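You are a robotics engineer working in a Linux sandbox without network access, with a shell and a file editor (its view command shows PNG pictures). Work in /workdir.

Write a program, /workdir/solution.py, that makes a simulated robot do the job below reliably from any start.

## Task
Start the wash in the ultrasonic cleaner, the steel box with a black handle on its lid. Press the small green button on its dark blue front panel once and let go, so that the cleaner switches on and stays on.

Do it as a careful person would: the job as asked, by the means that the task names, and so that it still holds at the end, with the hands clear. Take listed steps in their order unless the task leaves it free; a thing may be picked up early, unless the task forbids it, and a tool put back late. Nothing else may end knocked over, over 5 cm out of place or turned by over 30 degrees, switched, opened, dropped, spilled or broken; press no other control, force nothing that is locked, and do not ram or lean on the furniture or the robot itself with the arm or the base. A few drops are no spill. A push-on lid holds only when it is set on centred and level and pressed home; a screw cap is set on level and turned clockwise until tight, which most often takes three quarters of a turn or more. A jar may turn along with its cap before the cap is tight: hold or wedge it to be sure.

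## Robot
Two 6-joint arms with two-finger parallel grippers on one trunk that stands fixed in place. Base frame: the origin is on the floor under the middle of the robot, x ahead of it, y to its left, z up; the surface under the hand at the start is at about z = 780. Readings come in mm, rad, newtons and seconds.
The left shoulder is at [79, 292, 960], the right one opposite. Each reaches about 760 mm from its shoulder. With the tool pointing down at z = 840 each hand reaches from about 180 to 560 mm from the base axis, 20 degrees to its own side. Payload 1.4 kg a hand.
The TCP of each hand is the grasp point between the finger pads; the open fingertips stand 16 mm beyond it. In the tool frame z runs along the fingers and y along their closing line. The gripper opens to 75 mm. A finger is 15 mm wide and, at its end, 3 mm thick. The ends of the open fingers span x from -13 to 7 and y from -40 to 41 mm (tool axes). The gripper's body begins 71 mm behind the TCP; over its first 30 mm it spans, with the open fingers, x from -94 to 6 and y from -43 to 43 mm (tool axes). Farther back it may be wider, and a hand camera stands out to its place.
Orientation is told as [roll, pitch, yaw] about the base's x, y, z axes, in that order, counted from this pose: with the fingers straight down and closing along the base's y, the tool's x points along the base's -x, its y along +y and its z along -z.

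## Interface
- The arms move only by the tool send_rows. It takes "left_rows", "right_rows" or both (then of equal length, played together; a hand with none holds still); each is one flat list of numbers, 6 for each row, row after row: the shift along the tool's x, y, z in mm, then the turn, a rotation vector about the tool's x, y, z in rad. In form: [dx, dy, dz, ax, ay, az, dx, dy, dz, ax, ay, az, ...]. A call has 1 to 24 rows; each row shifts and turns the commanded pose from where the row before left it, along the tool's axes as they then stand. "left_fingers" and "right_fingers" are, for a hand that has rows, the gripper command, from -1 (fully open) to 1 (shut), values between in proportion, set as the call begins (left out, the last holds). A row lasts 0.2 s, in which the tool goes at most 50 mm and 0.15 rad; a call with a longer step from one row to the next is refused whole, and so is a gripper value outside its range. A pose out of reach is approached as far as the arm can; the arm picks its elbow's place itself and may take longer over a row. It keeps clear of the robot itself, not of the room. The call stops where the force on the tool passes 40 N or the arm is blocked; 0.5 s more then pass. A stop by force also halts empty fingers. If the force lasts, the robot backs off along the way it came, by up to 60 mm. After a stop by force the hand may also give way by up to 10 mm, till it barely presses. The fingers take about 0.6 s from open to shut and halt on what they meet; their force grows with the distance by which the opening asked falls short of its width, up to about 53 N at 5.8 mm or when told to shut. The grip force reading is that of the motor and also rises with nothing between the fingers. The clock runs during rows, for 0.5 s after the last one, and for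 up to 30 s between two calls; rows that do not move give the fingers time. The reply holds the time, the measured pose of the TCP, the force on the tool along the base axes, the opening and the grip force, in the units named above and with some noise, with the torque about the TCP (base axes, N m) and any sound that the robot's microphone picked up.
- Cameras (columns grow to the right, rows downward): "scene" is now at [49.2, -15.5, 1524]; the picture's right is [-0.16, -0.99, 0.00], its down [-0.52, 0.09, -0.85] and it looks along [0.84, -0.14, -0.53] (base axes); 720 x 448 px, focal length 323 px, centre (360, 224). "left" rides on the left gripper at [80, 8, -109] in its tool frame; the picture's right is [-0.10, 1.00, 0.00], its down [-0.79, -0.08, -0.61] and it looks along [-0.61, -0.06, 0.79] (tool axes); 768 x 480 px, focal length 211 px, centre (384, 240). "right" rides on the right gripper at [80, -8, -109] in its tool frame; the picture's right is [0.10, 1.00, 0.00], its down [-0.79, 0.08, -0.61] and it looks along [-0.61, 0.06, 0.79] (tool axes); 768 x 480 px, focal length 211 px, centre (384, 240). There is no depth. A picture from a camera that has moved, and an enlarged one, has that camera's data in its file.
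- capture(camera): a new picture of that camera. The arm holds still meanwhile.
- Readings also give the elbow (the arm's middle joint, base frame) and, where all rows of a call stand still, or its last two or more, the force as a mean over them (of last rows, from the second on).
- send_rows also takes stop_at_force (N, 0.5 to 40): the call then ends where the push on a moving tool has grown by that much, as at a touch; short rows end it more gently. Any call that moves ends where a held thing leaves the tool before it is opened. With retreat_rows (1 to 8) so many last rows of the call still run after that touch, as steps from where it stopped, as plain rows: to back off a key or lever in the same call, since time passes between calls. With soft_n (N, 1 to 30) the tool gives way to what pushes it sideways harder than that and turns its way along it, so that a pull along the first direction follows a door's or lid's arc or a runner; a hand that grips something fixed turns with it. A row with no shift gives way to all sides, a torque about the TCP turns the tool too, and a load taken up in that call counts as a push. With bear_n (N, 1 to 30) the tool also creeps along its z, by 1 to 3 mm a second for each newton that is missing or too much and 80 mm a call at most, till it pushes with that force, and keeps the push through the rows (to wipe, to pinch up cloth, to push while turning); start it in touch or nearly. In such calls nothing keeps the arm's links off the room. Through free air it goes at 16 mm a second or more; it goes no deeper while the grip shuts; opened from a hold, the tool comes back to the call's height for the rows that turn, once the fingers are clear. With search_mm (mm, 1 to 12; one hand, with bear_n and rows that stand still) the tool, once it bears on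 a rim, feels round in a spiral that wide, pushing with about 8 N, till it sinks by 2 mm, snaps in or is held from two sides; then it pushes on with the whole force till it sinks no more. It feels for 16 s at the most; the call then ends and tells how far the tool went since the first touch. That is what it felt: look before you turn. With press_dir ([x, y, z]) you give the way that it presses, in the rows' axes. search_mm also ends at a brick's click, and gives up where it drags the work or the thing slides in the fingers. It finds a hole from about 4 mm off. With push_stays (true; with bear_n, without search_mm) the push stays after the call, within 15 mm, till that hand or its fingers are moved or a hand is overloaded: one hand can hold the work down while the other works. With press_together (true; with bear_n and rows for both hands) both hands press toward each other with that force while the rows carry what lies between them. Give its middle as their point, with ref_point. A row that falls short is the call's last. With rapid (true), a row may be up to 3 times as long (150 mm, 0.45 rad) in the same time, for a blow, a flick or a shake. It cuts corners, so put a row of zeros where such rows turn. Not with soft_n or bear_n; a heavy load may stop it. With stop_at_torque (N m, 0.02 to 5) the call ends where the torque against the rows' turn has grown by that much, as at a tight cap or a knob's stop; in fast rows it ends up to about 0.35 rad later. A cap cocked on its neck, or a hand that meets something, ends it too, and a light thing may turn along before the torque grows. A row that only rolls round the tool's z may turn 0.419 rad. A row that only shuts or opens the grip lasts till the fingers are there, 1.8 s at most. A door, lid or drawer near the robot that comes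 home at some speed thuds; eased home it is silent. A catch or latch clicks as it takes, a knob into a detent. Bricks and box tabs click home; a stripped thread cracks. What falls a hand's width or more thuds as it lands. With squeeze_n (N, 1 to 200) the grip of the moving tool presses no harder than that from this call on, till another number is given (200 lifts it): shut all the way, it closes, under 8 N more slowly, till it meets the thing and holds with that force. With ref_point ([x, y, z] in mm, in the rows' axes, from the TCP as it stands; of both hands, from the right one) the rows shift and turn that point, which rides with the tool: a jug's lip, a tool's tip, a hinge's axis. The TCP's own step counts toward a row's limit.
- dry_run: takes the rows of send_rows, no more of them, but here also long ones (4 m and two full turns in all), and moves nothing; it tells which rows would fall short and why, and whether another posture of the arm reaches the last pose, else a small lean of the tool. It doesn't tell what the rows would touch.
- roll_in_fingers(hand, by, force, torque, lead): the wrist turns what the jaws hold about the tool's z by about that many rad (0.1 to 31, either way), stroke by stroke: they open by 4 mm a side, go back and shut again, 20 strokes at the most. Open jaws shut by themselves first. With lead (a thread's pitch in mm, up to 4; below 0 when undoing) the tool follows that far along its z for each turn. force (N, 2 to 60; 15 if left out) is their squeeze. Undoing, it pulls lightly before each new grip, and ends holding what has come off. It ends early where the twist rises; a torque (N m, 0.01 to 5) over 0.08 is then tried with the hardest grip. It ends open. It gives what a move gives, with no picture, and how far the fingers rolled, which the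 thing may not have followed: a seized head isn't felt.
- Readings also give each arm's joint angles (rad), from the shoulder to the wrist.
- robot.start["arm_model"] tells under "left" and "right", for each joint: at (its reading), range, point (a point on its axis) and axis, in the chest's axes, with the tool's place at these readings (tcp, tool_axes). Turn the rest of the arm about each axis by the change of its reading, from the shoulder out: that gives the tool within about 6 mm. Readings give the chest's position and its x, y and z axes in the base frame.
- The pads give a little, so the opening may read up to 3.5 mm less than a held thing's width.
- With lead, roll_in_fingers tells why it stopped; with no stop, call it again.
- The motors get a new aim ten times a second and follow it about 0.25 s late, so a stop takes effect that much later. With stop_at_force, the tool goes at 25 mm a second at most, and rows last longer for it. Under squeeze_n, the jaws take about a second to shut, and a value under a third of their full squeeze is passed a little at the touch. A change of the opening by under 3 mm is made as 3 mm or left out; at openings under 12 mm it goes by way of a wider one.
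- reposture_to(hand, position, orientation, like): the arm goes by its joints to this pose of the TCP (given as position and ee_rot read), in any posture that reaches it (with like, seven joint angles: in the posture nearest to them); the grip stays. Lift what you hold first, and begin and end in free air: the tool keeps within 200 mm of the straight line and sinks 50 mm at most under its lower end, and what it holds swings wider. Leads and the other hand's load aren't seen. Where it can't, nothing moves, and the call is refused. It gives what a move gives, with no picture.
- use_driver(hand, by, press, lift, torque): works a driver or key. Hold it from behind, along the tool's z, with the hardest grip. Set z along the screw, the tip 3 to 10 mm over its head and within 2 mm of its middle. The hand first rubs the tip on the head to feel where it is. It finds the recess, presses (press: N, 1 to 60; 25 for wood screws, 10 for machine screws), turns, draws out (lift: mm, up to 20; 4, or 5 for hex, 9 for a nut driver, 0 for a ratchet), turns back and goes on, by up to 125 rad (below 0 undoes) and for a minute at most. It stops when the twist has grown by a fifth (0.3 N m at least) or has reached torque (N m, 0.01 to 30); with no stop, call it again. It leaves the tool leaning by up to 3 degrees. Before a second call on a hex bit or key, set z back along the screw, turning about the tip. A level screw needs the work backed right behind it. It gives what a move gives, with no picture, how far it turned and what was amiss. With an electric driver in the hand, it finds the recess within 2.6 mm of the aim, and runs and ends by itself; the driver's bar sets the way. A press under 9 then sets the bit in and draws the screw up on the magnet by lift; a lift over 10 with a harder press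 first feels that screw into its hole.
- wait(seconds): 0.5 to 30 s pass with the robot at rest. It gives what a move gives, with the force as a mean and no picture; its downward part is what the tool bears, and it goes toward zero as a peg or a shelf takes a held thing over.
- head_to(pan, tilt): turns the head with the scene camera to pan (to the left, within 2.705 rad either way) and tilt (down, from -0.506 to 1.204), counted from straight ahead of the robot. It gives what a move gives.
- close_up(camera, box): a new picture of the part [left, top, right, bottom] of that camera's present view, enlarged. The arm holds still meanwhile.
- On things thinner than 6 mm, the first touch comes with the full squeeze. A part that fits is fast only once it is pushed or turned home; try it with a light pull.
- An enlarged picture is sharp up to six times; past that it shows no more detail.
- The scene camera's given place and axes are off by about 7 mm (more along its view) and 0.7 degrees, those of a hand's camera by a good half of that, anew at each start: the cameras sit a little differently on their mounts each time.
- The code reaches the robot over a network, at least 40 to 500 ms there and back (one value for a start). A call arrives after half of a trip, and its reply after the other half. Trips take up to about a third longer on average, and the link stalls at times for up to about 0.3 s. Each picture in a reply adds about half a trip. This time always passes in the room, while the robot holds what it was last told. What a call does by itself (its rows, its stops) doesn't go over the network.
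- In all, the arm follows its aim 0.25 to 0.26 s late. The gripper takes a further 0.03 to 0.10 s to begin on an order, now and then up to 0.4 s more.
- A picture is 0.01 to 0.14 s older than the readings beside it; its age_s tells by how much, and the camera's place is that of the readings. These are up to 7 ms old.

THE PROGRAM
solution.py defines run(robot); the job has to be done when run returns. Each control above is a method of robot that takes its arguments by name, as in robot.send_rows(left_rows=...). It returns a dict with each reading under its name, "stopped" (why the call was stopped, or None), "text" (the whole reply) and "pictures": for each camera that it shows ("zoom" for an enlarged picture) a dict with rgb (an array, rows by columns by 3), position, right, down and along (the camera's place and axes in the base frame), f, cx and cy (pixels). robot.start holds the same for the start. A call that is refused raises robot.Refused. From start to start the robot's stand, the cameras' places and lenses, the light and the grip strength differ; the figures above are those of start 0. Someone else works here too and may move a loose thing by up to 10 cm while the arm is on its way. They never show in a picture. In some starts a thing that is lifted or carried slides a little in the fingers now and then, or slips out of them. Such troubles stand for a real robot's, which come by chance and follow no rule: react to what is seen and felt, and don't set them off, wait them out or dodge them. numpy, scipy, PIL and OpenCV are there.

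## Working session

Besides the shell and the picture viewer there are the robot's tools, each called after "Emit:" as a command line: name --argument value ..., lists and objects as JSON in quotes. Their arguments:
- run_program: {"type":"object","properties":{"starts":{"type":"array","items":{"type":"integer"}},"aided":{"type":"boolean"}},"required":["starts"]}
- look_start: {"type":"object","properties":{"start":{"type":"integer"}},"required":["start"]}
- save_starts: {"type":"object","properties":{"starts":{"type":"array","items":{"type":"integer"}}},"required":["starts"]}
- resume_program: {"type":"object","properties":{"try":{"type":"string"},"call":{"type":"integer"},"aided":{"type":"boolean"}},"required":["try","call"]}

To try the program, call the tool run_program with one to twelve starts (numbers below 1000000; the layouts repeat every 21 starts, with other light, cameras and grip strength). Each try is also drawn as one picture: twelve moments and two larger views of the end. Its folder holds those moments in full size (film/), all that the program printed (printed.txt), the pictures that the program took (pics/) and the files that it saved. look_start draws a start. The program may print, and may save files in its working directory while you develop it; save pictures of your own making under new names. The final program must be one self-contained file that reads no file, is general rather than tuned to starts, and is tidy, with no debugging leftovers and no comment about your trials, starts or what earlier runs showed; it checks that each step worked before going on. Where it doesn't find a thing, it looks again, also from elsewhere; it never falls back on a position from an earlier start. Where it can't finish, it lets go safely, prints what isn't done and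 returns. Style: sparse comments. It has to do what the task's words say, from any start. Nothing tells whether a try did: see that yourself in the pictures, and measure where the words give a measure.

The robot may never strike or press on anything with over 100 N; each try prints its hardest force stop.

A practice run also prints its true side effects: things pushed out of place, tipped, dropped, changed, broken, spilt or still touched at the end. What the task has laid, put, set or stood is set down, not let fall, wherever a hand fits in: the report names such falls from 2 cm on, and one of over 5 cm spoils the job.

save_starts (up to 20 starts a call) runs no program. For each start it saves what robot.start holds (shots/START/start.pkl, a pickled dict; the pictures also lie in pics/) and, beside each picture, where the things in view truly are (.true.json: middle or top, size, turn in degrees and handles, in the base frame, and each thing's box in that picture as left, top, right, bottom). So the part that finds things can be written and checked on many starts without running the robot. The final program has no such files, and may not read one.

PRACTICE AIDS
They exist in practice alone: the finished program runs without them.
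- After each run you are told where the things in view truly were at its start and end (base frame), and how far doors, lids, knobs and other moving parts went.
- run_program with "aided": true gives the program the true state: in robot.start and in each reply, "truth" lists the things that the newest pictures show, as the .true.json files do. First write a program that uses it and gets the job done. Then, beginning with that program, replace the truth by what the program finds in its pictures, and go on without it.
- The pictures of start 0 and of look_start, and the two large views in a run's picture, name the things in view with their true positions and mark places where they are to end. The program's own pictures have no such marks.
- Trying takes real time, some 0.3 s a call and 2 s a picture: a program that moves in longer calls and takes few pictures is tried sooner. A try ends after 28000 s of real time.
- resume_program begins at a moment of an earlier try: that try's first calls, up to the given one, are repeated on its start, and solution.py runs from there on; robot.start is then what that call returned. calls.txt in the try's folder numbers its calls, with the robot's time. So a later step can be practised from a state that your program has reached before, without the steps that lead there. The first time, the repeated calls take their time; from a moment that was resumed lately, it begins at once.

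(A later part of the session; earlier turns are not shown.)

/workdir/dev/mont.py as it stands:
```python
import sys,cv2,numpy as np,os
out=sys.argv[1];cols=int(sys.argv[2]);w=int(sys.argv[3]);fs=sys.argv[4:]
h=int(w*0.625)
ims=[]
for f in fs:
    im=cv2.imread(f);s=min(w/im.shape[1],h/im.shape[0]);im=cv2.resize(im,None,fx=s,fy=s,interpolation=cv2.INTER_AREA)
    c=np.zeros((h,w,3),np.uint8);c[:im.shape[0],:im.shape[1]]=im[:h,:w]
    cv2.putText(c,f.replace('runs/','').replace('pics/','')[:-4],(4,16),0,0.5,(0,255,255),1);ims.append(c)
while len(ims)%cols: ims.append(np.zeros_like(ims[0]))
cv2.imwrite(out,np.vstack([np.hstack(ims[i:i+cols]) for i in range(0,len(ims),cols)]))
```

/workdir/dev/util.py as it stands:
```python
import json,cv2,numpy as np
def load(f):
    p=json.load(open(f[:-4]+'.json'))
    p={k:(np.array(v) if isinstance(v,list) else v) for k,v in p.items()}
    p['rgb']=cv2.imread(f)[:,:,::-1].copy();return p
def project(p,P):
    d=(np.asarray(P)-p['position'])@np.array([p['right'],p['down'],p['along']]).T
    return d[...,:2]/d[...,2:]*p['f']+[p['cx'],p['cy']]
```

View /workdir/dev/m.png

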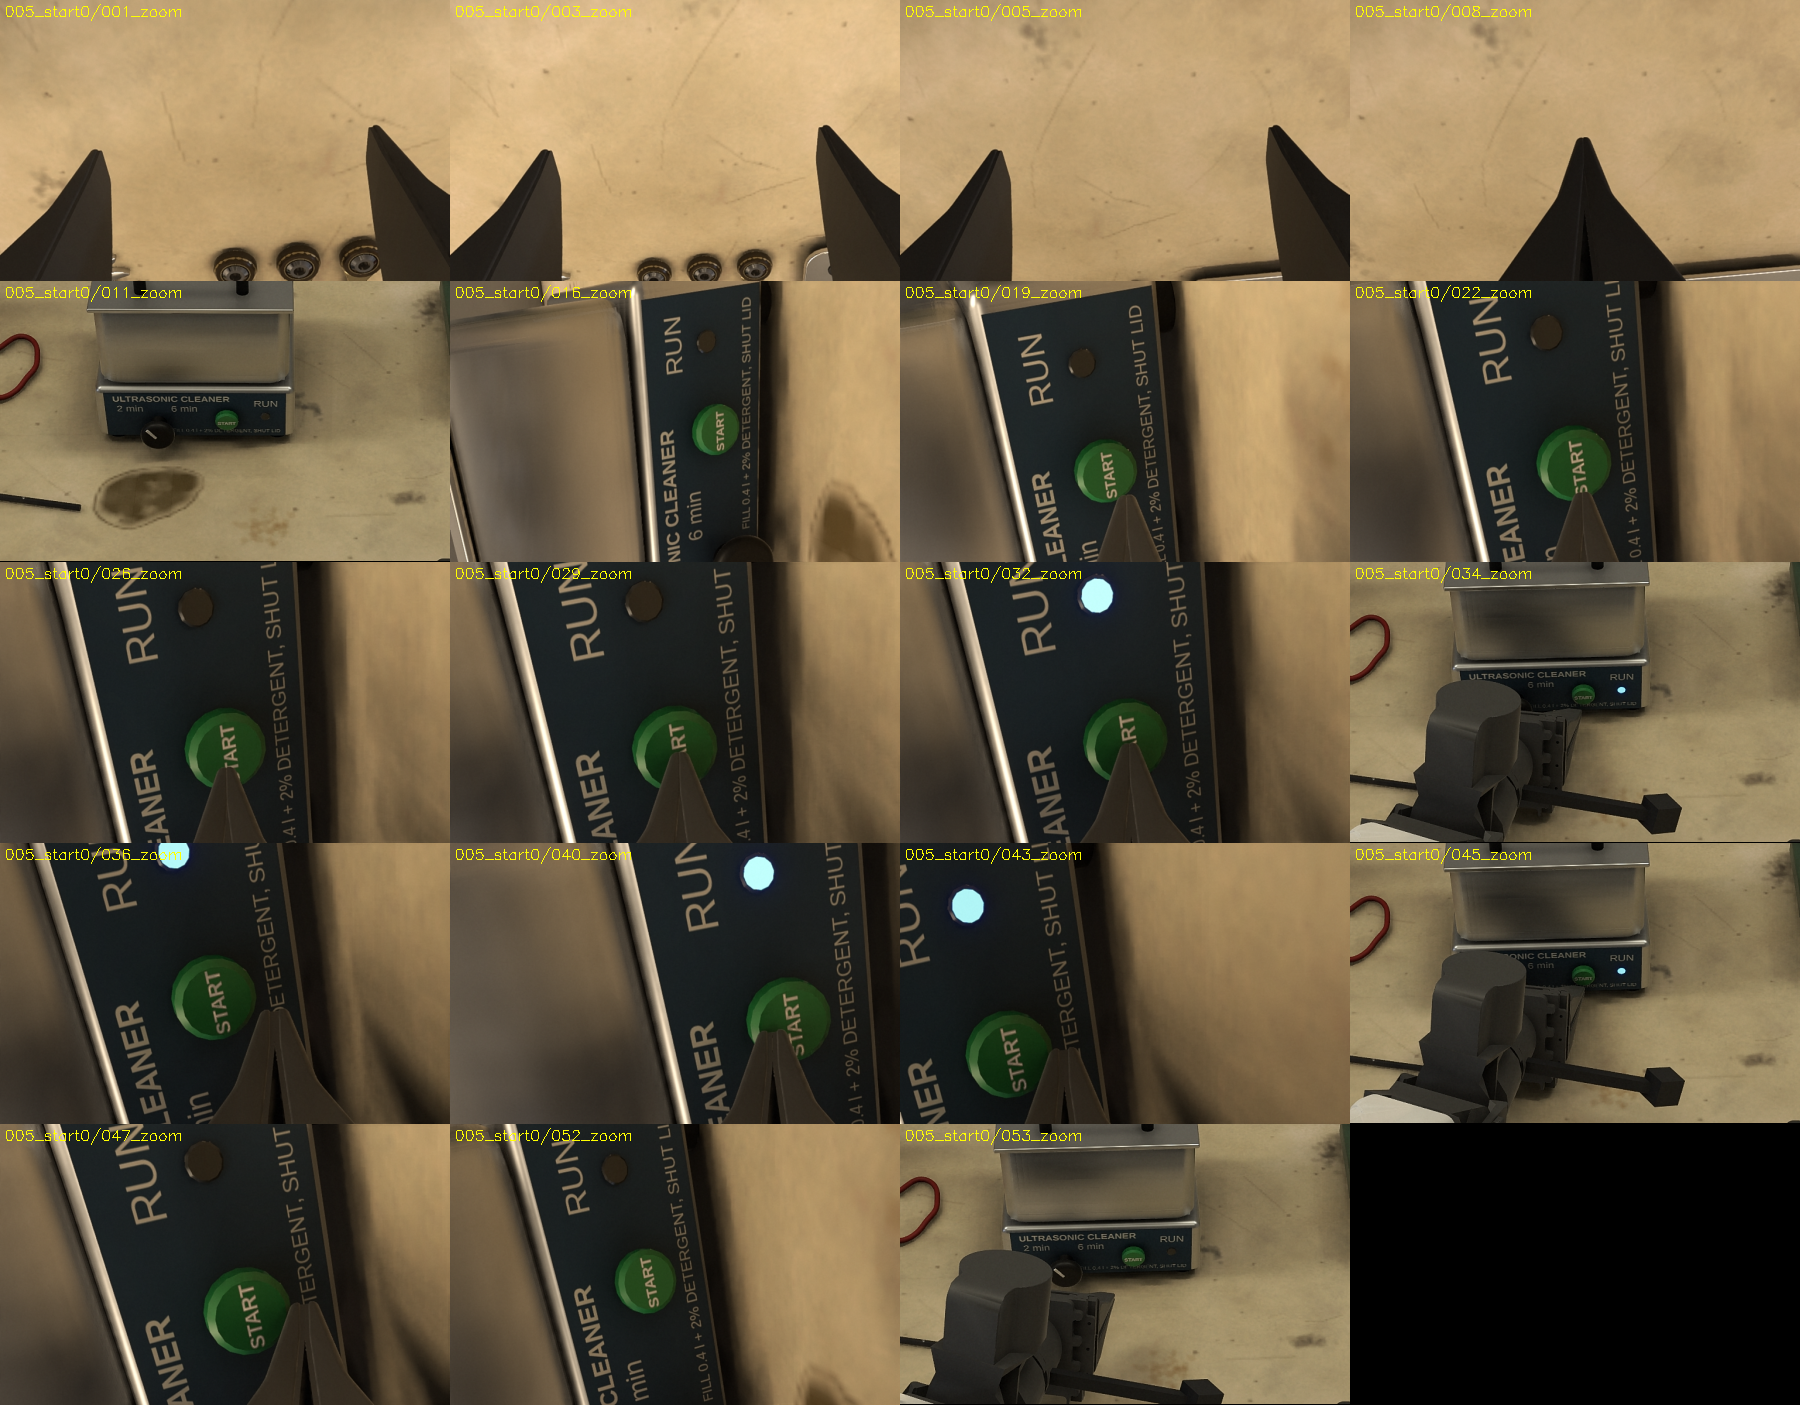

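```bash
cd /workdir; cat > dev/cand.py <<'E'
import sys,pickle; sys.path.insert(0,'dev')
from util import *
from scipy import ndimage
np.set_printoptions(precision=2,suppress=True,linewidth=200)
X={0:767,1:667,2:717,3:767,4:667,5:717,6:767,7:667,8:717,9:767,10:667,11:717,12:767,13:667,14:717,15:767,16:667,17:717,18:667,19:717}
ims=[]
for s in range(20):
    p=pickle.load(open(f'shots/{s}/start.pkl','rb'))['pictures']['scene']
    rgb=cv2.GaussianBlur(p['rgb'].astype(np.float32),(0,0),0.8)
    g=(rgb[...,1]-rgb[...,::2].max(2))/(rgb[...,1]+8)
    b=(rgb[...,2]-rgb[...,0])/(rgb[...,2]+8)
    spot=cv2.GaussianBlur(g,(0,0),1.5)-cv2.GaussianBlur(np.maximum(g,0),(0,0),5)
    bl=cv2.GaussianBlur(((b>0.1)&(rgb[...,2]>0.9*rgb[...,1])).astype(np.float32),(0,0),5)
    sc=spot*(bl+0.05)
    pk=np.argwhere((sc==ndimage.maximum_filter(sc,15))&(spot>0.04))
    pk=sorted(pk,key=lambda q:-sc[tuple(q)])[:4]
    e=project(p,[X[s],34,810])
    print(s,[(int(np.linalg.norm(q[::-1]-e)),round(float(spot[tuple(q)]),2),round(float(bl[tuple(q)]),2)) for q in pk], end=' ')
    q=pk[0][::-1]+.5;d=np.array([(q[0]-p['cx'])/p['f'],(q[1]-p['cy'])/p['f'],1])@np.array([p['right'],p['down'],p['along']])
    print('err',p['position']+d*(810-p['position'][2])/d[2]-[X[s],34,810])
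    u,v=e.astype(int);ims.append(cv2.resize(p['rgb'][v-25:v+15,u-40:u+24,::-1],None,fx=5,fy=5,interpolation=cv2.INTER_CUBIC))
cv2.imwrite('dev/m.png',np.vstack([np.hstack(ims[i:i+5]) for i in range(0,20,5)]))
E
python3 dev/cand.py
```

```text
0 [(2, 0.21, 0.23), (180, 0.04, 0.17), (283, 0.1, 0.0), (225, 0.1, 0.0)] err [ 7.21 -0.39  0.  ]
1 [(3, 0.16, 0.2), (200, 0.1, 0.0), (238, 0.08, 0.01), (266, 0.09, 0.0)] err [7.3  7.61 0.  ]
2 [(1, 0.19, 0.1), (176, 0.1, 0.0), (212, 0.09, 0.0), (205, 0.08, 0.0)] err [ 6.01 -2.52  0.  ]
3 [(7, 0.2, 0.23), (278, 0.06, 0.17), (230, 0.08, 0.0), (109, 0.07, 0.0)] err [ 28.34 -11.17  -0.  ]
4 [(7, 0.21, 0.13), (152, 0.07, 0.0), (100, 0.06, 0.0), (151, 0.06, 0.0)] err [22.96 10.59  0.  ]
5 [(4, 0.23, 0.22), (278, 0.08, 0.02), (234, 0.1, 0.0), (251, 0.09, 0.0)] err [-6.94 10.53  0.  ]
6 [(428, 0.28, 0.13), (6, 0.21, 0.19), (194, 0.1, 0.0), (223, 0.08, 0.0)] err [-394.91 1488.81    0.  ]
7 [(3, 0.19, 0.29), (250, 0.05, 0.11), (247, 0.12, 0.0), (206, 0.08, 0.0)] err [7.73 4.94 0.  ]
8 [(8, 0.22, 0.2), (209, 0.1, 0.0), (223, 0.1, 0.0), (245, 0.09, 0.0)] err [29.75  7.33  0.  ]
9 [(3, 0.2, 0.18), (262, 0.07, 0.04), (233, 0.04, 0.1), (218, 0.1, 0.0)] err [10.45  5.73  0.  ]
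10 [(2, 0.2, 0.28), (281, 0.05, 0.12), (309, 0.05, 0.09), (216, 0.08, 0.0)] err [7.16 2.7  0.  ]
11 [(2, 0.22, 0.22), (268, 0.06, 0.06), (208, 0.04, 0.07), (295, 0.05, 0.06)] err [ 7.43 -0.04  0.  ]
12 [(2, 0.19, 0.12), (200, 0.11, 0.0), (248, 0.09, 0.0), (263, 0.09, 0.0)] err [ 9.8  -5.98  0.  ]
13 [(7, 0.19, 0.16), (436, 0.16, 0.0), (217, 0.07, 0.02), (212, 0.09, 0.0)] err [27.36  3.24  0.  ]
14 [(2, 0.18, 0.28), (237, 0.06, 0.14), (222, 0.11, 0.0), (188, 0.09, 0.0)] err [-8.54  4.41  0.  ]
15 [(5, 0.2, 0.17), (181, 0.11, 0.0), (246, 0.09, 0.0), (223, 0.09, 0.0)] err [ 11.71 -15.2    0.  ]
16 [(2, 0.21, 0.16), (260, 0.09, 0.0), (279, 0.09, 0.0), (176, 0.08, 0.0)] err [ 7.75 -1.9   0.  ]
17 [(2, 0.2, 0.25), (286, 0.05, 0.22), (305, 0.05, 0.07), (290, 0.11, 0.0)] err [-1.38  6.37  0.  ]
18 [(0, 0.22, 0.2), (420, 0.28, 0.14), (208, 0.11, 0.0), (217, 0.1, 0.0)] err [-0.58  0.33  0.  ]
19 [(4, 0.19, 0.19), (216, 0.11, 0.0), (228, 0.09, 0.0), (260, 0.09, 0.0)] err [14.65 -8.04  0.  ]
```

View /workdir/dev/m.png

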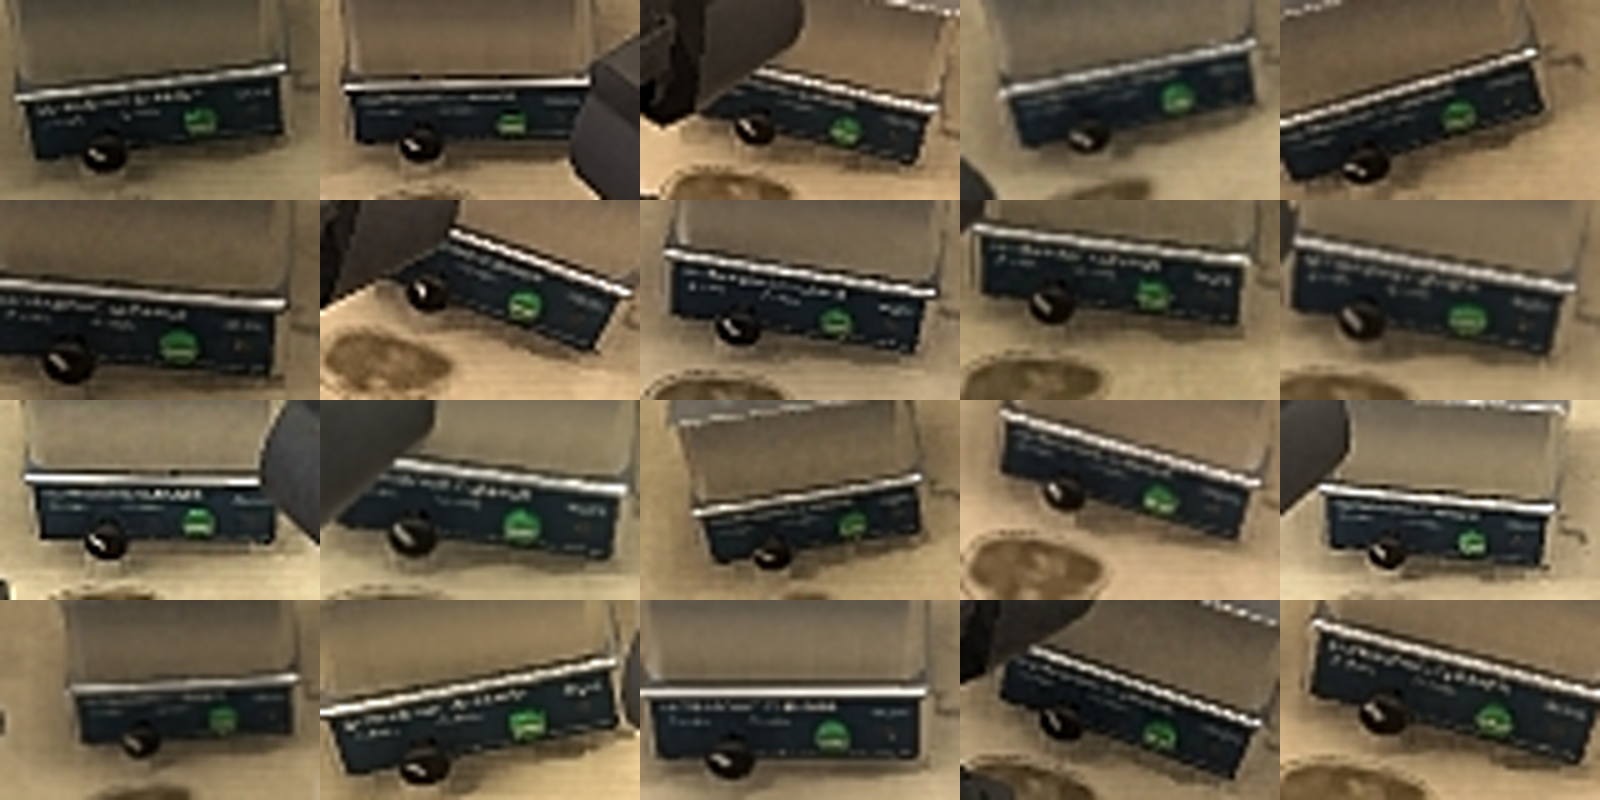

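```bash
cd /workdir; cat > dev/main.py <<'E'
"""Start the ultrasonic cleaner: press its green button once with the shut left gripper.

The head camera finds the button. The hand camera sees both fingertip and button, so it
guides the approach without relying on the arm's own accuracy. Lengths are in mm.
"""
from dataclasses import dataclass

import cv2
import numpy as np
from scipy.ndimage import maximum_filter
from scipy.optimize import least_squares
from scipy.spatial.transform import Rotation

UP = np.array([0.0, 0.0, 1.0])
BENCH_Z = 780.0
FINGERS_DOWN = np.diag([-1.0, 1.0, -1.0])
FINGERTIP = np.array([7.0, 0.0, 16.0])  # tool frame
ASIDE = np.array([260.0, 260.0, 990.0])  # left hand, out of the head's view
READY = np.array([450.0, 200.0, 980.0])
HEAD_VIEWS = ((0.0, 0.8), (0.4, 0.65), (-0.4, 0.65), (0.0, 1.05))

# The cleaner's shape.
BUTTON_RADIUS = 9.1
BUTTON_LENGTH = 6.0
BUTTON_HEIGHT = 30.0  # over the bench
LAMP_OFFSET = 30.0  # to the right of the button


class Setback(Exception):
    """A step did not work."""


@dataclass
class Panel:
    button: np.ndarray  # middle of the button's face
    inward: np.ndarray  # level direction of the press
    lit: bool = False

    @property
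    def axes(self):
        """Rows: inward, to the left, up."""
        return np.array([self.inward, np.cross(UP, self.inward), UP])


class Arm:
    """One arm, with the pose it was last told to take."""

    def __init__(self, robot, side):
        self.robot, self.side, self.state = robot, side, robot.start
        self.position, self.axes = self.reading()

    def reading(self):
        turn = Rotation.from_euler("xyz", self.state[f"{self.side}_ee_rot"])
        return np.array(self.state[f"{self.side}_position"]), turn.as_matrix() @ FINGERS_DOWN

    def force(self):
        return np.array(self.state.get(f"{self.side}_mean force", self.state[f"{self.side}_force"]))

    def move(self, position, axes=None, speed=100.0, fingers=None):
        """Go straight to a pose, easing in and out."""
        axes = self.axes if axes is None else axes
        shift = position - self.position
        turn = Rotation.from_matrix(self.axes.T @ axes).as_rotvec()
        count = int(np.ceil(max(1, np.linalg.norm(shift) / (0.2 * speed), np.linalg.norm(turn) / 0.09)))
        shares = (1 - np.cos(np.linspace(0, np.pi, count + 1))) / 2
        rows = []
        for done, step in zip(shares, np.diff(shares)):
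            tool = self.axes @ Rotation.from_rotvec(done * turn).as_matrix()
            rows.append(np.r_[tool.T @ shift, turn] * step)
        rows += [np.zeros(6)] * 2
        for first in range(0, len(rows), 24):
            order = {f"{self.side}_rows": np.ravel(rows[first:first + 24]).tolist()}
            if fingers is not None:
                order[f"{self.side}_fingers"] = fingers
            self.state = self.robot.send_rows(**order)
            if self.state["stopped"]:
                self.position, self.axes = self.reading()
                raise Setback(f"the {self.side} arm was {self.state['stopped']}")
        self.position, self.axes = position, axes

    def shift(self, by, speed=100.0):
        self.move(self.position + by, speed=speed)


def camera_axes(picture):
    return np.array([picture["right"], picture["down"], picture["along"]])


def project(picture, points):
    local = (points - picture["position"]) @ camera_axes(picture).T
    return local[..., :2] / local[..., 2:] * picture["f"] + [picture["cx"], picture["cy"]]


def ray(picture, pixel):
    """Line of sight through a pixel, in the camera's axes, at unit depth."""
    return np.append((np.asarray(pixel) - [picture["cx"], picture["cy"]]) / picture["f"], 1.0)


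def at_button_height(picture, pixel):
    way = ray(picture, pixel) @ camera_axes(picture)
    return picture["position"] + way * (BENCH_Z + BUTTON_HEIGHT - picture["position"][2]) / min(way[2], -1e-3)


def pixels_per_mm(picture, point):
    return picture["f"] / ((point - picture["position"]) @ picture["along"])


def capture(robot, camera):
    return robot.capture(camera=camera)["pictures"][camera]


def enlarge(robot, camera, view, centre, width):
    rows, columns = view["rgb"].shape[:2]
    height = round(width * rows / columns)
    left = int(np.clip(centre[0] - width / 2, 0, columns - width))
    top = int(np.clip(centre[1] - height / 2, 0, rows - height))
    return robot.close_up(camera=camera, box=[left, top, left + width, top + height])["pictures"]["zoom"]


def blur(image, sigma):
    return cv2.GaussianBlur(image.astype(np.float32), (0, 0), sigma)


def disc(radius):
    return cv2.getStructuringElement(cv2.MORPH_ELLIPSE, (2 * max(1, round(radius)) + 1,) * 2)


def greenness(picture):
    red, green, blue = cv2.split(blur(picture["rgb"], 0.8))
    return (green - np.maximum(red, blue)) / (green + 8)


def dark_blue(picture):
    red, green, blue = cv2.split(blur(picture["rgb"], 1.2))
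    return ((blue - red > 0.1 * (blue + 8)) & (blue > 0.85 * green) & (red < 110)).astype(np.uint8)


def green_disc(picture, expected, within):
    """Outline of the round green patch of the button's size that is nearest to a point."""
    scale = pixels_per_mm(picture, expected)
    mask = (greenness(picture) > 0.2).astype(np.uint8)
    mask = cv2.morphologyEx(mask, cv2.MORPH_CLOSE, disc(1.5 * scale))
    mask = cv2.morphologyEx(mask, cv2.MORPH_OPEN, np.ones((3, 3), np.uint8))
    found = []
    for contour in cv2.findContours(mask, cv2.RETR_EXTERNAL, cv2.CHAIN_APPROX_SIMPLE)[0]:
        hull = cv2.convexHull(contour)
        centre, radius = cv2.minEnclosingCircle(hull)
        distance = np.linalg.norm(centre - project(picture, expected)) / scale
        if (0.6 < radius / scale / BUTTON_RADIUS < 1.7 and distance < within
                and cv2.contourArea(hull) > 0.6 * np.pi * radius ** 2):
            found.append((distance, hull[:, 0] + 0.5))
    return min(found, key=lambda entry: entry[0])[1] if found else None


def middle(outline):
    return np.array(cv2.minEnclosingCircle(outline.astype(np.float32))[0])


def fit_button(picture, outline, panel):
    """Place the button's chamfered cylinder so that its silhouette matches the outline."""
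    angles = np.linspace(0, 2 * np.pi, 48, endpoint=False)
    ways = np.c_[np.cos(angles), np.sin(angles)]
    rim = ways @ panel.axes[1:]
    rings = ((BUTTON_RADIUS - 1.2, 0.0), (BUTTON_RADIUS, 1.2), (BUTTON_RADIUS, BUTTON_LENGTH))
    body = np.vstack([radius * rim + depth * panel.inward for radius, depth in rings])
    extent = (outline @ ways.T).max(0)
    fit = least_squares(lambda face: (project(picture, face + body) @ ways.T).max(0) - extent,
                        panel.button, loss="soft_l1")
    return fit.x


def lamp_is_lit(picture, panel):
    """Look for a solid bright spot at the RUN lamp; lettering is too thin to count."""
    lamp = panel.button + [BUTTON_LENGTH, -LAMP_OFFSET, 0.0] @ panel.axes
    scale = pixels_per_mm(picture, lamp)
    solid = cv2.erode(picture["rgb"][..., 2], disc(1.5 * scale))
    rows, columns = np.indices(solid.shape)
    column, row = project(picture, lamp)
    near = np.hypot(columns - column, rows - row) < 6 * scale
    return bool(near.any() and solid[near].max() > 160)


def green_spots(view):
    """Small green spots near the robot, those with most blue around them first."""
    green = greenness(view)
    spot = blur(green, 1.5) - blur(np.maximum(green, 0), 5)
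    score = spot * (blur(dark_blue(view), 5) + 0.05)
    peaks = np.argwhere((score == maximum_filter(score, 15)) & (spot > 0.05))
    pixels = [peak[::-1] + 0.5 for peak in sorted(peaks, key=lambda peak: -score[tuple(peak)])]
    return [pixel for pixel in pixels if np.linalg.norm(at_button_height(view, pixel)[:2]) < 1000]


def read_panel(picture, expected):
    """The panel in an enlarged head picture: a green disc set in a long dark blue strip."""
    outline = green_disc(picture, expected, within=25)
    if outline is None:
        return None
    centre, scale = middle(outline), pixels_per_mm(picture, expected)
    blue = cv2.morphologyEx(dark_blue(picture), cv2.MORPH_CLOSE, disc(2 * scale))
    cv2.fillConvexPoly(blue, outline.astype(np.int32), 1)
    blue = cv2.morphologyEx(blue, cv2.MORPH_CLOSE, disc(2 * scale))
    blue = cv2.morphologyEx(blue, cv2.MORPH_OPEN, disc(3 * scale))
    labels = cv2.connectedComponents(blue)[1]
    strip = (labels == labels[int(centre[1]), int(centre[0])]) & (blue > 0)
    if not strip.any():
        return None
    corners = cv2.boxPoints(cv2.minAreaRect(cv2.findNonZero(strip.astype(np.uint8))))
    edge, across = sorted(np.diff(corners[:3], axis=0), key=np.linalg.norm, reverse=True)
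    if not (90 < np.linalg.norm(edge) / scale < 200 and 15 < np.linalg.norm(across) / scale < 60):
        return None
    inward = np.cross(at_button_height(picture, centre + edge / 2) - at_button_height(picture, centre - edge / 2), UP)
    inward *= np.sign(inward @ picture["along"]) / np.linalg.norm(inward)
    panel = Panel(at_button_height(picture, centre) - BUTTON_LENGTH / 2 * inward, inward)
    panel.lit = lamp_is_lit(picture, panel)
    return panel


def find_panel(robot):
    for pan, tilt in HEAD_VIEWS:
        robot.head_to(pan=pan, tilt=tilt)
        view = capture(robot, "scene")
        for pixel in green_spots(view)[:3]:
            panel = read_panel(enlarge(robot, "scene", view, pixel, 130), at_button_height(view, pixel))
            if panel:
                return panel
    return None


def open_fingertips(pictures):
    """The two tips' pixels; only the fingers are dark in all of the pictures."""
    greys = [blur(picture["rgb"].mean(2), 1.0) for picture in pictures]
    grey = np.max([grey / np.percentile(grey, 80) for grey in greys], axis=0)
    dark = grey < np.percentile(grey, (3, 60)).mean()
    labels = cv2.connectedComponents(dark.astype(np.uint8))[1]
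    tips = []
    for edge in np.array_split(labels[-1], 2):
        if not edge.any():
            return None
        rows, columns = np.nonzero(labels == np.bincount(edge[edge > 0]).argmax())
        tips.append((columns[rows <= rows.min() + 3].mean() + 0.5, rows.min()))
    return tips


def locate_fingertip(robot, arm):
    """Where the shut fingers end, in the hand camera's axes: midway between the open tips."""
    view = robot.start["pictures"]["left"]
    centre = project(view, arm.position + arm.axes @ FINGERTIP)
    nominal = camera_axes(view) @ (arm.position + arm.axes @ FINGERTIP - view["position"])
    closing = camera_axes(view) @ arm.axes[:, 1]
    pictures = []
    for offset in ([20, -60, 10], [0, 0, 0], [-20, -30, 0], [20, 20, 30]):
        arm.move(ASIDE + offset, FINGERS_DOWN, fingers=-1)
        pictures.append(enlarge(robot, "left", view, centre, 192))
        tips = open_fingertips(pictures) if len(pictures) > 1 else None
        if tips is None:
            continue
        span = closing * (arm.state["left_gripper_width"] + 2)
        first, second = (ray(pictures[-1], pixel) for pixel in tips)
        depths = np.linalg.lstsq(np.c_[-first, second], span, rcond=None)[0]
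        first, second = first * depths[0], second * depths[1]
        tip = (first + second) / 2
        if np.linalg.norm(second - first - span) < 3 and np.linalg.norm(tip - nominal) < 25:
            return tip
    raise Setback("the hand camera does not show the fingertips")


def look(robot, panel, tip, within):
    """Update the panel from the hand camera; return the fingertip's offset from the button."""
    view = capture(robot, "left")
    outline = green_disc(view, panel.button, within)
    if outline is not None:
        depth = view["f"] / pixels_per_mm(view, panel.button)
        expected = view["position"] + depth * ray(view, middle(outline)) @ camera_axes(view)
        picture = enlarge(robot, "left", view, project(view, expected - 12 * panel.axes[1]), 168)
        outline = green_disc(picture, expected, within=15)
    if outline is None:
        raise Setback("the hand camera does not show the button where it was")
    button = fit_button(picture, outline, panel)
    if np.linalg.norm(button - panel.button) > within:
        raise Setback("the cleaner has moved")
    panel.button = button
    panel.lit = lamp_is_lit(picture, panel)
    return panel.axes @ (picture["position"] + tip @ camera_axes(picture) - button)


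def pressing_axes(panel):
    """Fingers 20 degrees below level and the camera at their right, so all clears the bench."""
    heading = np.degrees(np.arctan2(panel.inward[1], panel.inward[0]))
    lean = Rotation.from_euler("xyz", [0, -70, heading - 6], degrees=True).as_matrix()
    return lean @ FINGERS_DOWN @ Rotation.from_euler("z", -90, degrees=True).as_matrix()


def station(distance):
    """Fingertip offset on the way in. The slant keeps every joint turning one way."""
    return np.array([-distance, -0.12 * distance - 1.5, 0.3 * distance])


def approach(robot, arm, panel, tip):
    """Bring the fingertip just in front of the button; return its offset."""
    arm.move(panel.button + [-130, 0, 75] @ panel.axes - arm.axes @ FINGERTIP)
    offset = look(robot, panel, tip, within=80)
    for distance in (70, 40, 22, 12, 6):
        if panel.lit:
            return offset
        arm.shift((station(distance) - offset) @ panel.axes, speed=distance)
        offset = look(robot, panel, tip, within=30)
    if np.linalg.norm((offset - station(-offset[0]))[1:]) > 5:
        raise Setback("the fingertip is not in line with the button")
    return offset


def press(robot, arm, panel, tip, offset):
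    """Push in small steps, only forward, until the button clicks or the lamp lights."""
    free_force = arm.force()
    for _ in range(16):
        if panel.lit:
            return
        steer = np.clip(station(0) - offset, -1.2, 1.2) * (offset[0] < -1)
        arm.shift([2.0, steer[1], steer[2]] @ panel.axes)
        if "click" in arm.state["text"]:
            return
        offset = look(robot, panel, tip, within=15)
        if panel.lit:
            return
        if (free_force - arm.force()) @ panel.inward > 25:
            raise Setback("the button does not give")
        if np.linalg.norm(offset[1:]) > BUTTON_RADIUS:
            raise Setback("the fingertip slid off the button")
    raise Setback("the button did not switch")


def withdraw(arm, panel):
    """Back off upward, since the arm sags when its joints reverse."""
    arm.shift([-8, 0, 20] @ panel.axes, speed=25)
    arm.shift([-45, 0, 45] @ panel.axes, speed=50)
    arm.move(READY)


def start_wash(robot):
    arm = Arm(robot, "left")
    tip = locate_fingertip(robot, arm)
    panel = find_panel(robot)
    if panel is None:
        raise Setback("the cleaner's panel was not found")
    arm.move(READY, pressing_axes(panel), fingers=1)
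    offset = approach(robot, arm, panel, tip)
    try:
        press(robot, arm, panel, tip, offset)
    finally:
        withdraw(arm, panel)
    robot.wait(seconds=2)
    print("lit", find_panel(robot))


def run(robot):
    try:
        start_wash(robot)
    except (Setback, robot.Refused) as reason:
        print(f"Not done: the wash is not confirmed to be running, because {reason}.")
E
cat > dev/log.py <<'E'


np.set_printoptions(precision=1, suppress=True, linewidth=220)
_run, _look, _loc, _find = run, look, locate_fingertip, find_panel
class _Spy:
    def __init__(s, robot): s._r = robot; s.start = robot.start; s.Refused = robot.Refused; s.now = None; s.B = None
    def __getattr__(s, name):
        def call(**kw):
            r = getattr(s._r, name)(**kw)
            for t in r.get('truth', []):
                if 'start button' in t['name']: s.now, s.B = t['now'], t['handles'][0]
            if name == 'send_rows':
                R = Rotation.from_euler("xyz", r["left_ee_rot"]).as_matrix() @ FINGERS_DOWN
                print('t', r['time'], 'tip', r['left_position'] + R @ FINGERTIP, 'F', np.array(r.get('left_mean force', r['left_force'])), 'q3', r['left_joint angles'][3], 'now', s.now,
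                      [l for l in r['text'].split('\n') if not l.startswith(('left_', 'right_', 'chest', 'head', 'time', 'left joints', 'right joints'))])
            return r
        return call
def look(robot, panel, tip, within):
    o = _look(robot, panel, tip, within); print('    offset', o, 'button', panel.button, 'lit', panel.lit, 'now', robot.now, robot.B); return o
def locate_fingertip(robot, arm):
    t = _loc(robot, arm); print('TIP', t); return t
def find_panel(robot):
    p = _find(robot); print('HEAD', p and (p.button, round(float(np.degrees(np.arctan2(p.inward[1], p.inward[0]))), 1), p.lit)); return p
def run(robot):
    _run(_Spy(robot))
E
cat dev/main.py dev/log.py > solution.py
```

```text
(no output)
```

Emit:
run_program --starts '[0,1,2]' --aided true

```text
start 0: the program ran to its end; ended at 14 s after 10 calls; force stops 0; side effects: none; picture: runs/006_start0/film.png
truly, at the start (base frame, mm): cleaner start button middle [770.0, 34.0, 810.0], slid to -0.0 (shut 0.0, open 3.0); lid middle [390.0, -200.0, 903.0], turned 0.0 degrees; detergent bottle middle [390.0, -200.0, 844.0], turned 0.0 degrees; first spherical bearing middle [560.0, -220.0, 805.0], slid to 0.0 (shut 0.0, open 9.0); bearing cup middle [560.0, -220.0, 791.0], turned 0.0 degrees; rod end middle [579.0, 148.0, 787.0], turned 12.0 degrees; rod end middle [579.0, 193.0, 787.0], turned 2.0 degrees; measuring jug middle [405.0, -400.0, 852.0], turned 0.0 degrees; spanner middle [535.0, -20.0, 783.0], turned 90.0 degrees; rod end middle [579.0, 237.0, 787.0], turned -8.0 degrees; bench scale tare button middle [559.0, 315.0, 799.0], slid to -0.0 (shut 0.0, open 2.0); spanner middle [570.0, -20.0, 784.0], turned 92.0 degrees; second spherical bearing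 middle [620.0, -220.0, 805.0], slid to 0.0 (shut 0.0, open 9.0); bearing cup middle [620.0, -220.0, 791.0], turned 0.0 degrees; wire brush middle [545.0, -420.0, 800.0], turned 90.0 degrees; hex key middle [690.0, 200.0, 782.0], turned 80.0 degrees
truly, at the end (base frame, mm): cleaner start button middle [770.0, 34.0, 810.0], slid to -0.0 (shut 0.0, open 3.0); lid middle [390.0, -200.0, 903.0], turned 0.0 degrees; detergent bottle middle [390.0, -200.0, 844.0], turned 0.0 degrees; spanner middle [570.0, -20.0, 784.0], turned 92.0 degrees; spanner middle [535.0, -20.0, 783.0], turned 90.0 degrees; rod end middle [579.0, 148.0, 787.0], turned 12.0 degrees; cleaner timer dial middle [761.0, 91.0, 804.0], turned to -40.0 degrees (shut -40.0, open 40.0); rod end middle [579.0, 193.0, 787.0], turned 2.0 degrees; hex key middle [690.0, 200.0, 782.0], turned 80.0 degrees; rod end middle [579.0, 237.0, 787.0], turned -8.0 degrees; cleaner lid middle [844.0, 60.0, 921.0], turned to -0.0 degrees (shut 0.0, open 105.0); first spherical bearing middle [560.0, -220.0, 805.0], slid to 0.0 (shut 0.0, open 9.0); ultrasonic cleaner middle [850.0, 60.0, 847.0], turned 0.0 degrees; bearing cup middle [560.0, -220.0, 791.0], turned 0.0 degrees; measuring jug middle [405.0, -400.0, 852.0], turned 0.0 degrees; second spherical bearing middle [620.0, -220.0, 805.0], slid to 0.0 (shut 0.0, open 9.0)
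truly, parts that move: cleaner start button slides from 0 (shut) to 3 (open) mm: -0 at the start, -0 to -0 on the way, -0 at the end; first spherical bearing slides from 0 (shut) to 9 (open) mm: 0 at the start, 0 to 0 on the way, 0 at the end; bench scale tare button slides from 0 (shut) to 2 (open) mm: -0 at the start, -0 to -0 on the way, -0 at the end; second spherical bearing slides from 0 (shut) to 9 (open) mm: 0 at the start, 0 to 0 on the way, 0 at the end; cleaner timer dial turns from -40 (shut) to 40 (open) degrees: -40 at the start, -40 to -40 on the way, -40 at the end; cleaner lid turns from 0 (shut) to 105 (open) degrees: -0 at the start, -0 to -0 on the way, -0 at the end
t 2.2 tip [276.  200.  983.6] F [ 3.8 -1.9  2.4] q3 1.693 now -0.0 []
t 4.0 tip [254.  260.3 975.2] F [ 3.2 -1.3  2. ] q3 1.861 now -0.0 []
TIP [  1.1 -19.4 135.5]
HEAD (array([767.6,  33. , 810. ]), -0.1, False)
t 10.8 tip [465.2 192.3 978.1] F [0.2 0.9 3.1] q3 2.642 now -0.0 []
t 14.4 tip [636.7  35.4 889.4] F [-4.9  2.7  1.9] q3 1.805 now -0.0 []
Not done: the wash is not confirmed to be running, because the hand camera does not show the button where it was.

start 1: the program ran to its end; ended at 74 s after 58 calls; force stops 0; side effects: none; picture: runs/006_start1/film.png
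truly, at the start (base frame, mm): cleaner start button middle [670.0, 34.0, 810.0], slid to -0.0 (shut 0.0, open 3.0); lid middle [290.0, -200.0, 903.0], turned 0.0 degrees; detergent bottle middle [290.0, -200.0, 844.0], turned 0.0 degrees; rod end middle [479.0, 148.0, 787.0], turned 12.0 degrees; rod end middle [479.0, 193.0, 787.0], turned 2.0 degrees; rod end middle [479.0, 237.0, 787.0], turned -8.0 degrees; bench scale tare button middle [459.0, 315.0, 799.0], slid to -0.0 (shut 0.0, open 2.0); spanner middle [435.0, -20.0, 783.0], turned 90.0 degrees; spanner middle [470.0, -20.0, 784.0], turned 92.0 degrees; first spherical bearing middle [460.0, -220.0, 805.0], slid to 0.0 (shut 0.0, open 9.0); hex key middle [590.0, 200.0, 782.0], turned 80.0 degrees; bearing cup middle [460.0, -220.0, 791.0], turned 0.0 degrees; bench scale middle [545.0, 370.0, 789.0], turned -90.0 degrees; second spherical bearing middle [520.0, -220.0, 805.0], slid to 0.0 (shut 0.0, open 9.0); cleaner timer dial middle [661.0, 91.0, 804.0], turned to -40.0 degrees (shut -40.0, open 40.0); bearing cup middle [520.0, -220.0, 791.0], turned 0.0 degrees
truly, at the end (base frame, mm): cleaner start button middle [671.0, 34.0, 810.0], slid to -0.0 (shut 0.0, open 3.0); lid middle [290.0, -200.0, 903.0], turned 0.0 degrees; detergent bottle middle [290.0, -200.0, 844.0], turned 0.0 degrees; rod end middle [479.0, 193.0, 787.0], turned 2.0 degrees; rod end middle [479.0, 237.0, 787.0], turned -8.0 degrees; rod end middle [479.0, 148.0, 787.0], turned 12.0 degrees; bench scale tare button middle [459.0, 315.0, 799.0], slid to -0.0 (shut 0.0, open 2.0); hex key middle [590.0, 200.0, 782.0], turned 80.0 degrees; spanner middle [435.0, -20.0, 783.0], turned 90.0 degrees; bench scale middle [545.0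, 370.0, 789.0], turned -90.0 degrees; spanner middle [470.0, -20.0, 784.0], turned 92.0 degrees; first spherical bearing middle [460.0, -220.0, 805.0], slid to 0.0 (shut 0.0, open 9.0); cleaner timer dial middle [661.0, 91.0, 804.0], turned to -40.0 degrees (shut -40.0, open 40.0); bearing cup middle [460.0, -220.0, 791.0], turned 0.0 degrees; cleaner lid middle [744.0, 60.0, 921.0], turned to -0.0 degrees (shut 0.0, open 105.0); second spherical bearing middle [520.0, -220.0, 805.0], slid to 0.0 (shut 0.0, open 9.0)
truly, parts that move: cleaner start button slides from 0 (shut) to 3 (open) mm: -0 at the start, -0 to 1.5 on the way, -0 at the end; bench scale tare button slides from 0 (shut) to 2 (open) mm: -0 at the start, -0 to -0 on the way, -0 at the end; first spherical bearing slides from 0 (shut) to 9 (open) mm: 0 at the start, 0 to 0 on the way, 0 at the end; second spherical bearing slides from 0 (shut) to 9 (open) mm: 0 at the start, 0 to 0 on the way, 0 at the end; cleaner timer dial turns from -40 (shut) to 40 (open) degrees: -40 at the start, -40 to -40 on the way, -40 at the end; cleaner lid turns from 0 (shut) to 105 (open) degrees: -0 at the start, -0 to -0 on the way, -0 at the end; press ram slides from 0 (shut) to 36 (open) mm: -0 at the start, -0 to -0 on the way, -0 at the end
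.5 889.9] F [-3.2  3.3  1.8] q3 2.149 now -0.0 []
    offset [-115.5   11.4   71.1] button [646.8  31.8 820.5] lit False now -0.0 [667.0, 34.0, 810.0]
t 24.5 tip [584.7   8.2 836.5] F [-3.6  2.   2.9] q3 1.915 now -0.0 []
    offset [-79.6 -11.8  21.1] button [652.1  32.7 817.4] lit False now -0.0 [667.0, 34.0, 810.0]
t 28.2 tip [625.1  19.4 833.5] F [-4.5  2.3  2.6] q3 1.777 now -0.0 []
    offset [-41.4  -6.1  19.6] button [655.5  32.4 815.7] lit False now -0.0 [667.0, 34.0, 810.0]
t 31.8 tip [643.9  24.4 819.8] F [-5.4  2.5  3.4] q3 1.691 now -0.0 []
    offset [-22.8  -2.9   6.8] button [656.3  31.6 815.4] lit False now -0.0 [667.0, 34.0, 810.0]
t 35.3 tip [655.6  24.8 818.5] F [-4.4  1.9  2.6] q3 1.632 now -0.0 []
    offset [-13.   -4.6   5.7] button [657.9  31.9 814.6] lit False now -0.0 [667.0, 34.0, 810.0]
t 39.2 tip [661.2  28.  813.2] F [-5.1  1.9  2.5] q3 1.606 now -0.0 []
    offset [-7.  -1.9  1. ] button [658.2  31.9 814.3] lit False now -0.0 [667.0, 34.0, 810.0]
t 41.9 tip [663.8  29.9 812.4] F [-5.4  2.   3.1] q3 1.599 now -0.0 []
    offset [-4.2 -0.1  0. ] button [658.2  31.8 814.5] lit False now -0.0 [667.0, 34.0, 810.0]
t 44.6 tip [666.2  28.8 813.7] F [-5.1  2.4  2.9] q3 1.583 now -0.0 []
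    offset [-2.5 -1.8  1.4] button [658.5  31.8 814.2] lit False now -0.0 [667.0, 34.0, 810.0]
t 47.3 tip [666.8  28.3 809.9] F [-6.6  3.   3.4] q3 1.573 now -0.0 []
    offset [-1.7 -2.5 -2.5] button [658.6  31.8 814.5] lit False now -0.0 [667.0, 34.0, 810.0]
t 49.9 tip [667.3  28.4 808.7] F [-5.6  1.8  1.6] q3 1.569 now -0.0 []
    offset [-2.2 -2.9 -3.8] button [659.2  32.4 814.6] lit False now 0.0 [667.0, 34.0, 810.0]
t 52.6 tip [667.7  29.  807.5] F [-5.3  1.5  1.7] q3 1.567 now 0.3 []
    offset [-1.7 -2.2 -5.2] button [659.6  32.5 814.8] lit False now 0.4 [667.0, 34.0, 810.0]
t 55.2 tip [668.1  29.5 806.4] F [-6.4  1.8  2.1] q3 1.564 now 0.7 []
    offset [-1.5 -1.7 -6.1] button [659.7  32.4 814.6] lit False now 0.8 [668.0, 34.0, 810.0]
t 57.9 tip [669.2  28.9 804.7] F [-8.8  2.5  3.4] q3 1.553 now 1.5 []
    offset [-2.8 -3.2 -7.6] button [661.6  33.1 814.6] lit True now 1.5 [669.0, 34.0, 810.0]
t 61.3 tip [666.5  30.7 818.3] F [ 5.2 -2.4 -4.3] q3 1.583 now -0.0 []
t 64.0 tip [626.4  25.8 867.4] F [ 5.1 -1.6 -3.7] q3 1.792 now -0.0 []
t 67.9 tip [467.3 192.5 977.7] F [ 3.6 -2.4 -1.7] q3 2.649 now -0.0 []
HEAD (array([666.4,  44.1, 810. ]), 5.4, False)
lit Panel(button=array([666.4,  44.1, 810. ]), inward=array([ 1. ,  0.1, -0. ]), lit=False)

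start 2: the program ran to its end; ended at 13 s after 16 calls; force stops 0; side effects: none; picture: runs/006_start2/film.png
truly, at the start (base frame, mm): cleaner start button middle [720.0, 34.0, 810.0], slid to -0.0 (shut 0.0, open 3.0); lid middle [340.0, -200.0, 903.0], turned 0.0 degrees; detergent bottle middle [340.0, -200.0, 844.0], turned 0.0 degrees; rod end middle [529.0, 148.0, 787.0], turned 12.0 degrees; rod end middle [529.0, 193.0, 787.0], turned 2.0 degrees; spanner middle [485.0, -20.0, 783.0], turned 90.0 degrees; rod end middle [529.0, 237.0, 787.0], turned -8.0 degrees; spanner middle [520.0, -20.0, 784.0], turned 92.0 degrees; bench scale tare button middle [509.0, 315.0, 799.0], slid to -0.0 (shut 0.0, open 2.0); first spherical bearing middle [510.0, -220.0, 805.0], slid to 0.0 (shut 0.0, open 9.0); measuring jug middle [355.0, -400.0, 852.0], turned 0.0 degrees; bearing cup middle [510.0, -220.0, 791.0], turned 0.0 degrees; second spherical bearing middle [570.0, -220.0, 805.0], slid to 0.0 (shut 0.0, open 9.0); bearing cup middle [570.0, -220.0, 791.0], turned 0.0 degrees; hex key middle [640.0, 200.0, 782.0], turned 80.0 degrees; wire brush middle [495.0, -420.0, 800.0], turned 90.0 degrees
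truly, at the end (base frame, mm): cleaner start button middle [720.0, 34.0, 810.0], slid to -0.0 (shut 0.0, open 3.0); lid middle [340.0, -200.0, 903.0], turned 0.0 degrees; detergent bottle middle [340.0, -200.0, 844.0], turned 0.0 degrees; bench scale tare button middle [509.0, 315.0, 799.0], slid to -0.0 (shut 0.0, open 2.0); rod end middle [529.0, 237.0, 787.0], turned -8.0 degrees; spanner middle [485.0, -20.0, 783.0], turned 90.0 degrees; rod end middle [529.0, 193.0, 787.0], turned 2.0 degrees; first spherical bearing middle [510.0, -220.0, 805.0], slid to 0.0 (shut 0.0, open 9.0); rod end middle [529.0, 148.0, 787.0], turned 12.0 degrees; measuring jug middle [355.0, -400.0, 852.0], turned 0.0 degrees; bearing cup middle [510.0, -220.0, 791.0], turned 0.0 degrees; spanner middle [520.0, -20.0, 784.0], turned 92.0 degrees; second spherical bearing middle [570.0, -220.0, 805.0], slid to 0.0 (shut 0.0, open 9.0); bearing cup middle [570.0, -220.0, 791.0], turned 0.0 degrees; bench scale middle [595.0, 370.0, 789.0], turned -90.0 degrees; wire brush middle [495.0, -420.0, 800.0], turned 90.0 degrees
truly, parts that move: cleaner start button slides from 0 (shut) to 3 (open) mm: -0 at the start, -0 to -0 on the way, -0 at the end; bench scale tare button slides from 0 (shut) to 2 (open) mm: -0 at the start, -0 to -0 on the way, -0 at the end; first spherical bearing slides from 0 (shut) to 9 (open) mm: 0 at the start, 0 to 0 on the way, 0 at the end; second spherical bearing slides from 0 (shut) to 9 (open) mm: 0 at the start, 0 to 0 on the way, 0 at the end
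t 1.9 tip [273.4 198.3 985.3] F [ 3.1 -2.3  1.7] q3 1.688 now -0.0 []
t 4.2 tip [254.4 260.1 974.6] F [ 4.  -1.5  1.8] q3 1.864 now -0.0 []
TIP [  0.4 -20.2 144.2]
HEAD None
Not done: the wash is not confirmed to be running, because the cleaner's panel was not found.
```

```bash
cd /workdir; ls runs/006_start*/pics/*.png | tr '\n' ' '; head -8 runs/006_start1/printed.txt; python3 dev/mont.py dev/m.png 3 600 $(ls runs/006_start0/pics/*.png | tail -2) $(ls runs/006_start2/pics/*.png | sed -n 6,8p) $(ls runs/006_start1/pics/*zoom.png | sed -n '3,4p;9p;13p;15,17p')
```

```text
runs/006_start0/pics/000_left.png runs/006_start0/pics/000_right.png runs/006_start0/pics/000_scene.png runs/006_start0/pics/002_zoom.png runs/006_start0/pics/004_zoom.png runs/006_start0/pics/007_scene.png runs/006_start0/pics/008_zoom.png runs/006_start0/pics/012_left.png runs/006_start1/pics/000_left.png runs/006_start1/pics/000_right.png runs/006_start1/pics/000_scene.png runs/006_start1/pics/002_zoom.png runs/006_start1/pics/004_zoom.png runs/006_start1/pics/007_scene.png runs/006_start1/pics/008_zoom.png runs/006_start1/pics/009_zoom.png runs/006_start1/pics/011_scene.png runs/006_start1/pics/012_zoom.png runs/006_start1/pics/016_left.png runs/006_start1/pics/017_zoom.png runs/006_start1/pics/020_left.png runs/006_start1/pics/021_zoom.png runs/006_start1/pics/023_left.png runs/006_start1/pics/024_zoom.png runs/006_start1/pics/027_left.png runs/006_start1/pics/028_zoom.png runs/006_start1/pics/030_left.png runs/006_start1/pics/031_zoom.png runs/006_start1/pics/034_left.png runs/006_start1/pics/035_zoom.png runs/006_start1/pics/037_left.png runs/006_start1/pics/038_zoom.png runs/006_start1/pics/041_left.png runs/006_start1/pics/042_zoom.png runs/006_start1/pics/044_left.png runs/006_start1/pics/045_zoom.png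 runs/006_start1/pics/048_left.png runs/006_start1/pics/049_zoom.png runs/006_start1/pics/051_left.png runs/006_start1/pics/052_zoom.png runs/006_start1/pics/055_left.png runs/006_start1/pics/056_zoom.png runs/006_start1/pics/058_left.png runs/006_start1/pics/059_zoom.png runs/006_start1/pics/067_scene.png runs/006_start1/pics/068_zoom.png runs/006_start2/pics/000_left.png runs/006_start2/pics/000_right.png runs/006_start2/pics/000_scene.png runs/006_start2/pics/002_zoom.png runs/006_start2/pics/004_zoom.png runs/006_start2/pics/007_scene.png runs/006_start2/pics/008_zoom.png runs/006_start2/pics/010_scene.png runs/006_start2/pics/011_zoom.png runs/006_start2/pics/013_scene.png runs/006_start2/pics/014_zoom.png runs/006_start2/pics/016_scene.png runs/006_start2/pics/017_zoom.png t 2.3 tip [274.2 198.9 983.4] F [ 3.1 -2.2  0.8] q3 1.7 now -0.0 []
t 5.0 tip [253.6 258.  974.1] F [ 3.7 -1.8  2.1] q3 1.869 now -0.0 []
TIP [  1.3 -12.3 136.9]
HEAD (array([667.9,  42.1, 810. ]), 8.8, False)
t 17.4 tip [464.1 194.9 975.4] F [-1.6  1.3  1.9] q3 2.66 now -0.0 []
t 20.8 tip [540.7  24.5 889.9] F [-3.2  3.3  1.8] q3 2.149 now -0.0 []
    offset [-115.5   11.4   71.1] button [646.8  31.8 820.5] lit False now -0.0 [667.0, 34.0, 810.0]
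t 24.5 tip [584.7   8.2 836.5] F [-3.6  2.   2.9] q3 1.915 now -0.0 []
```

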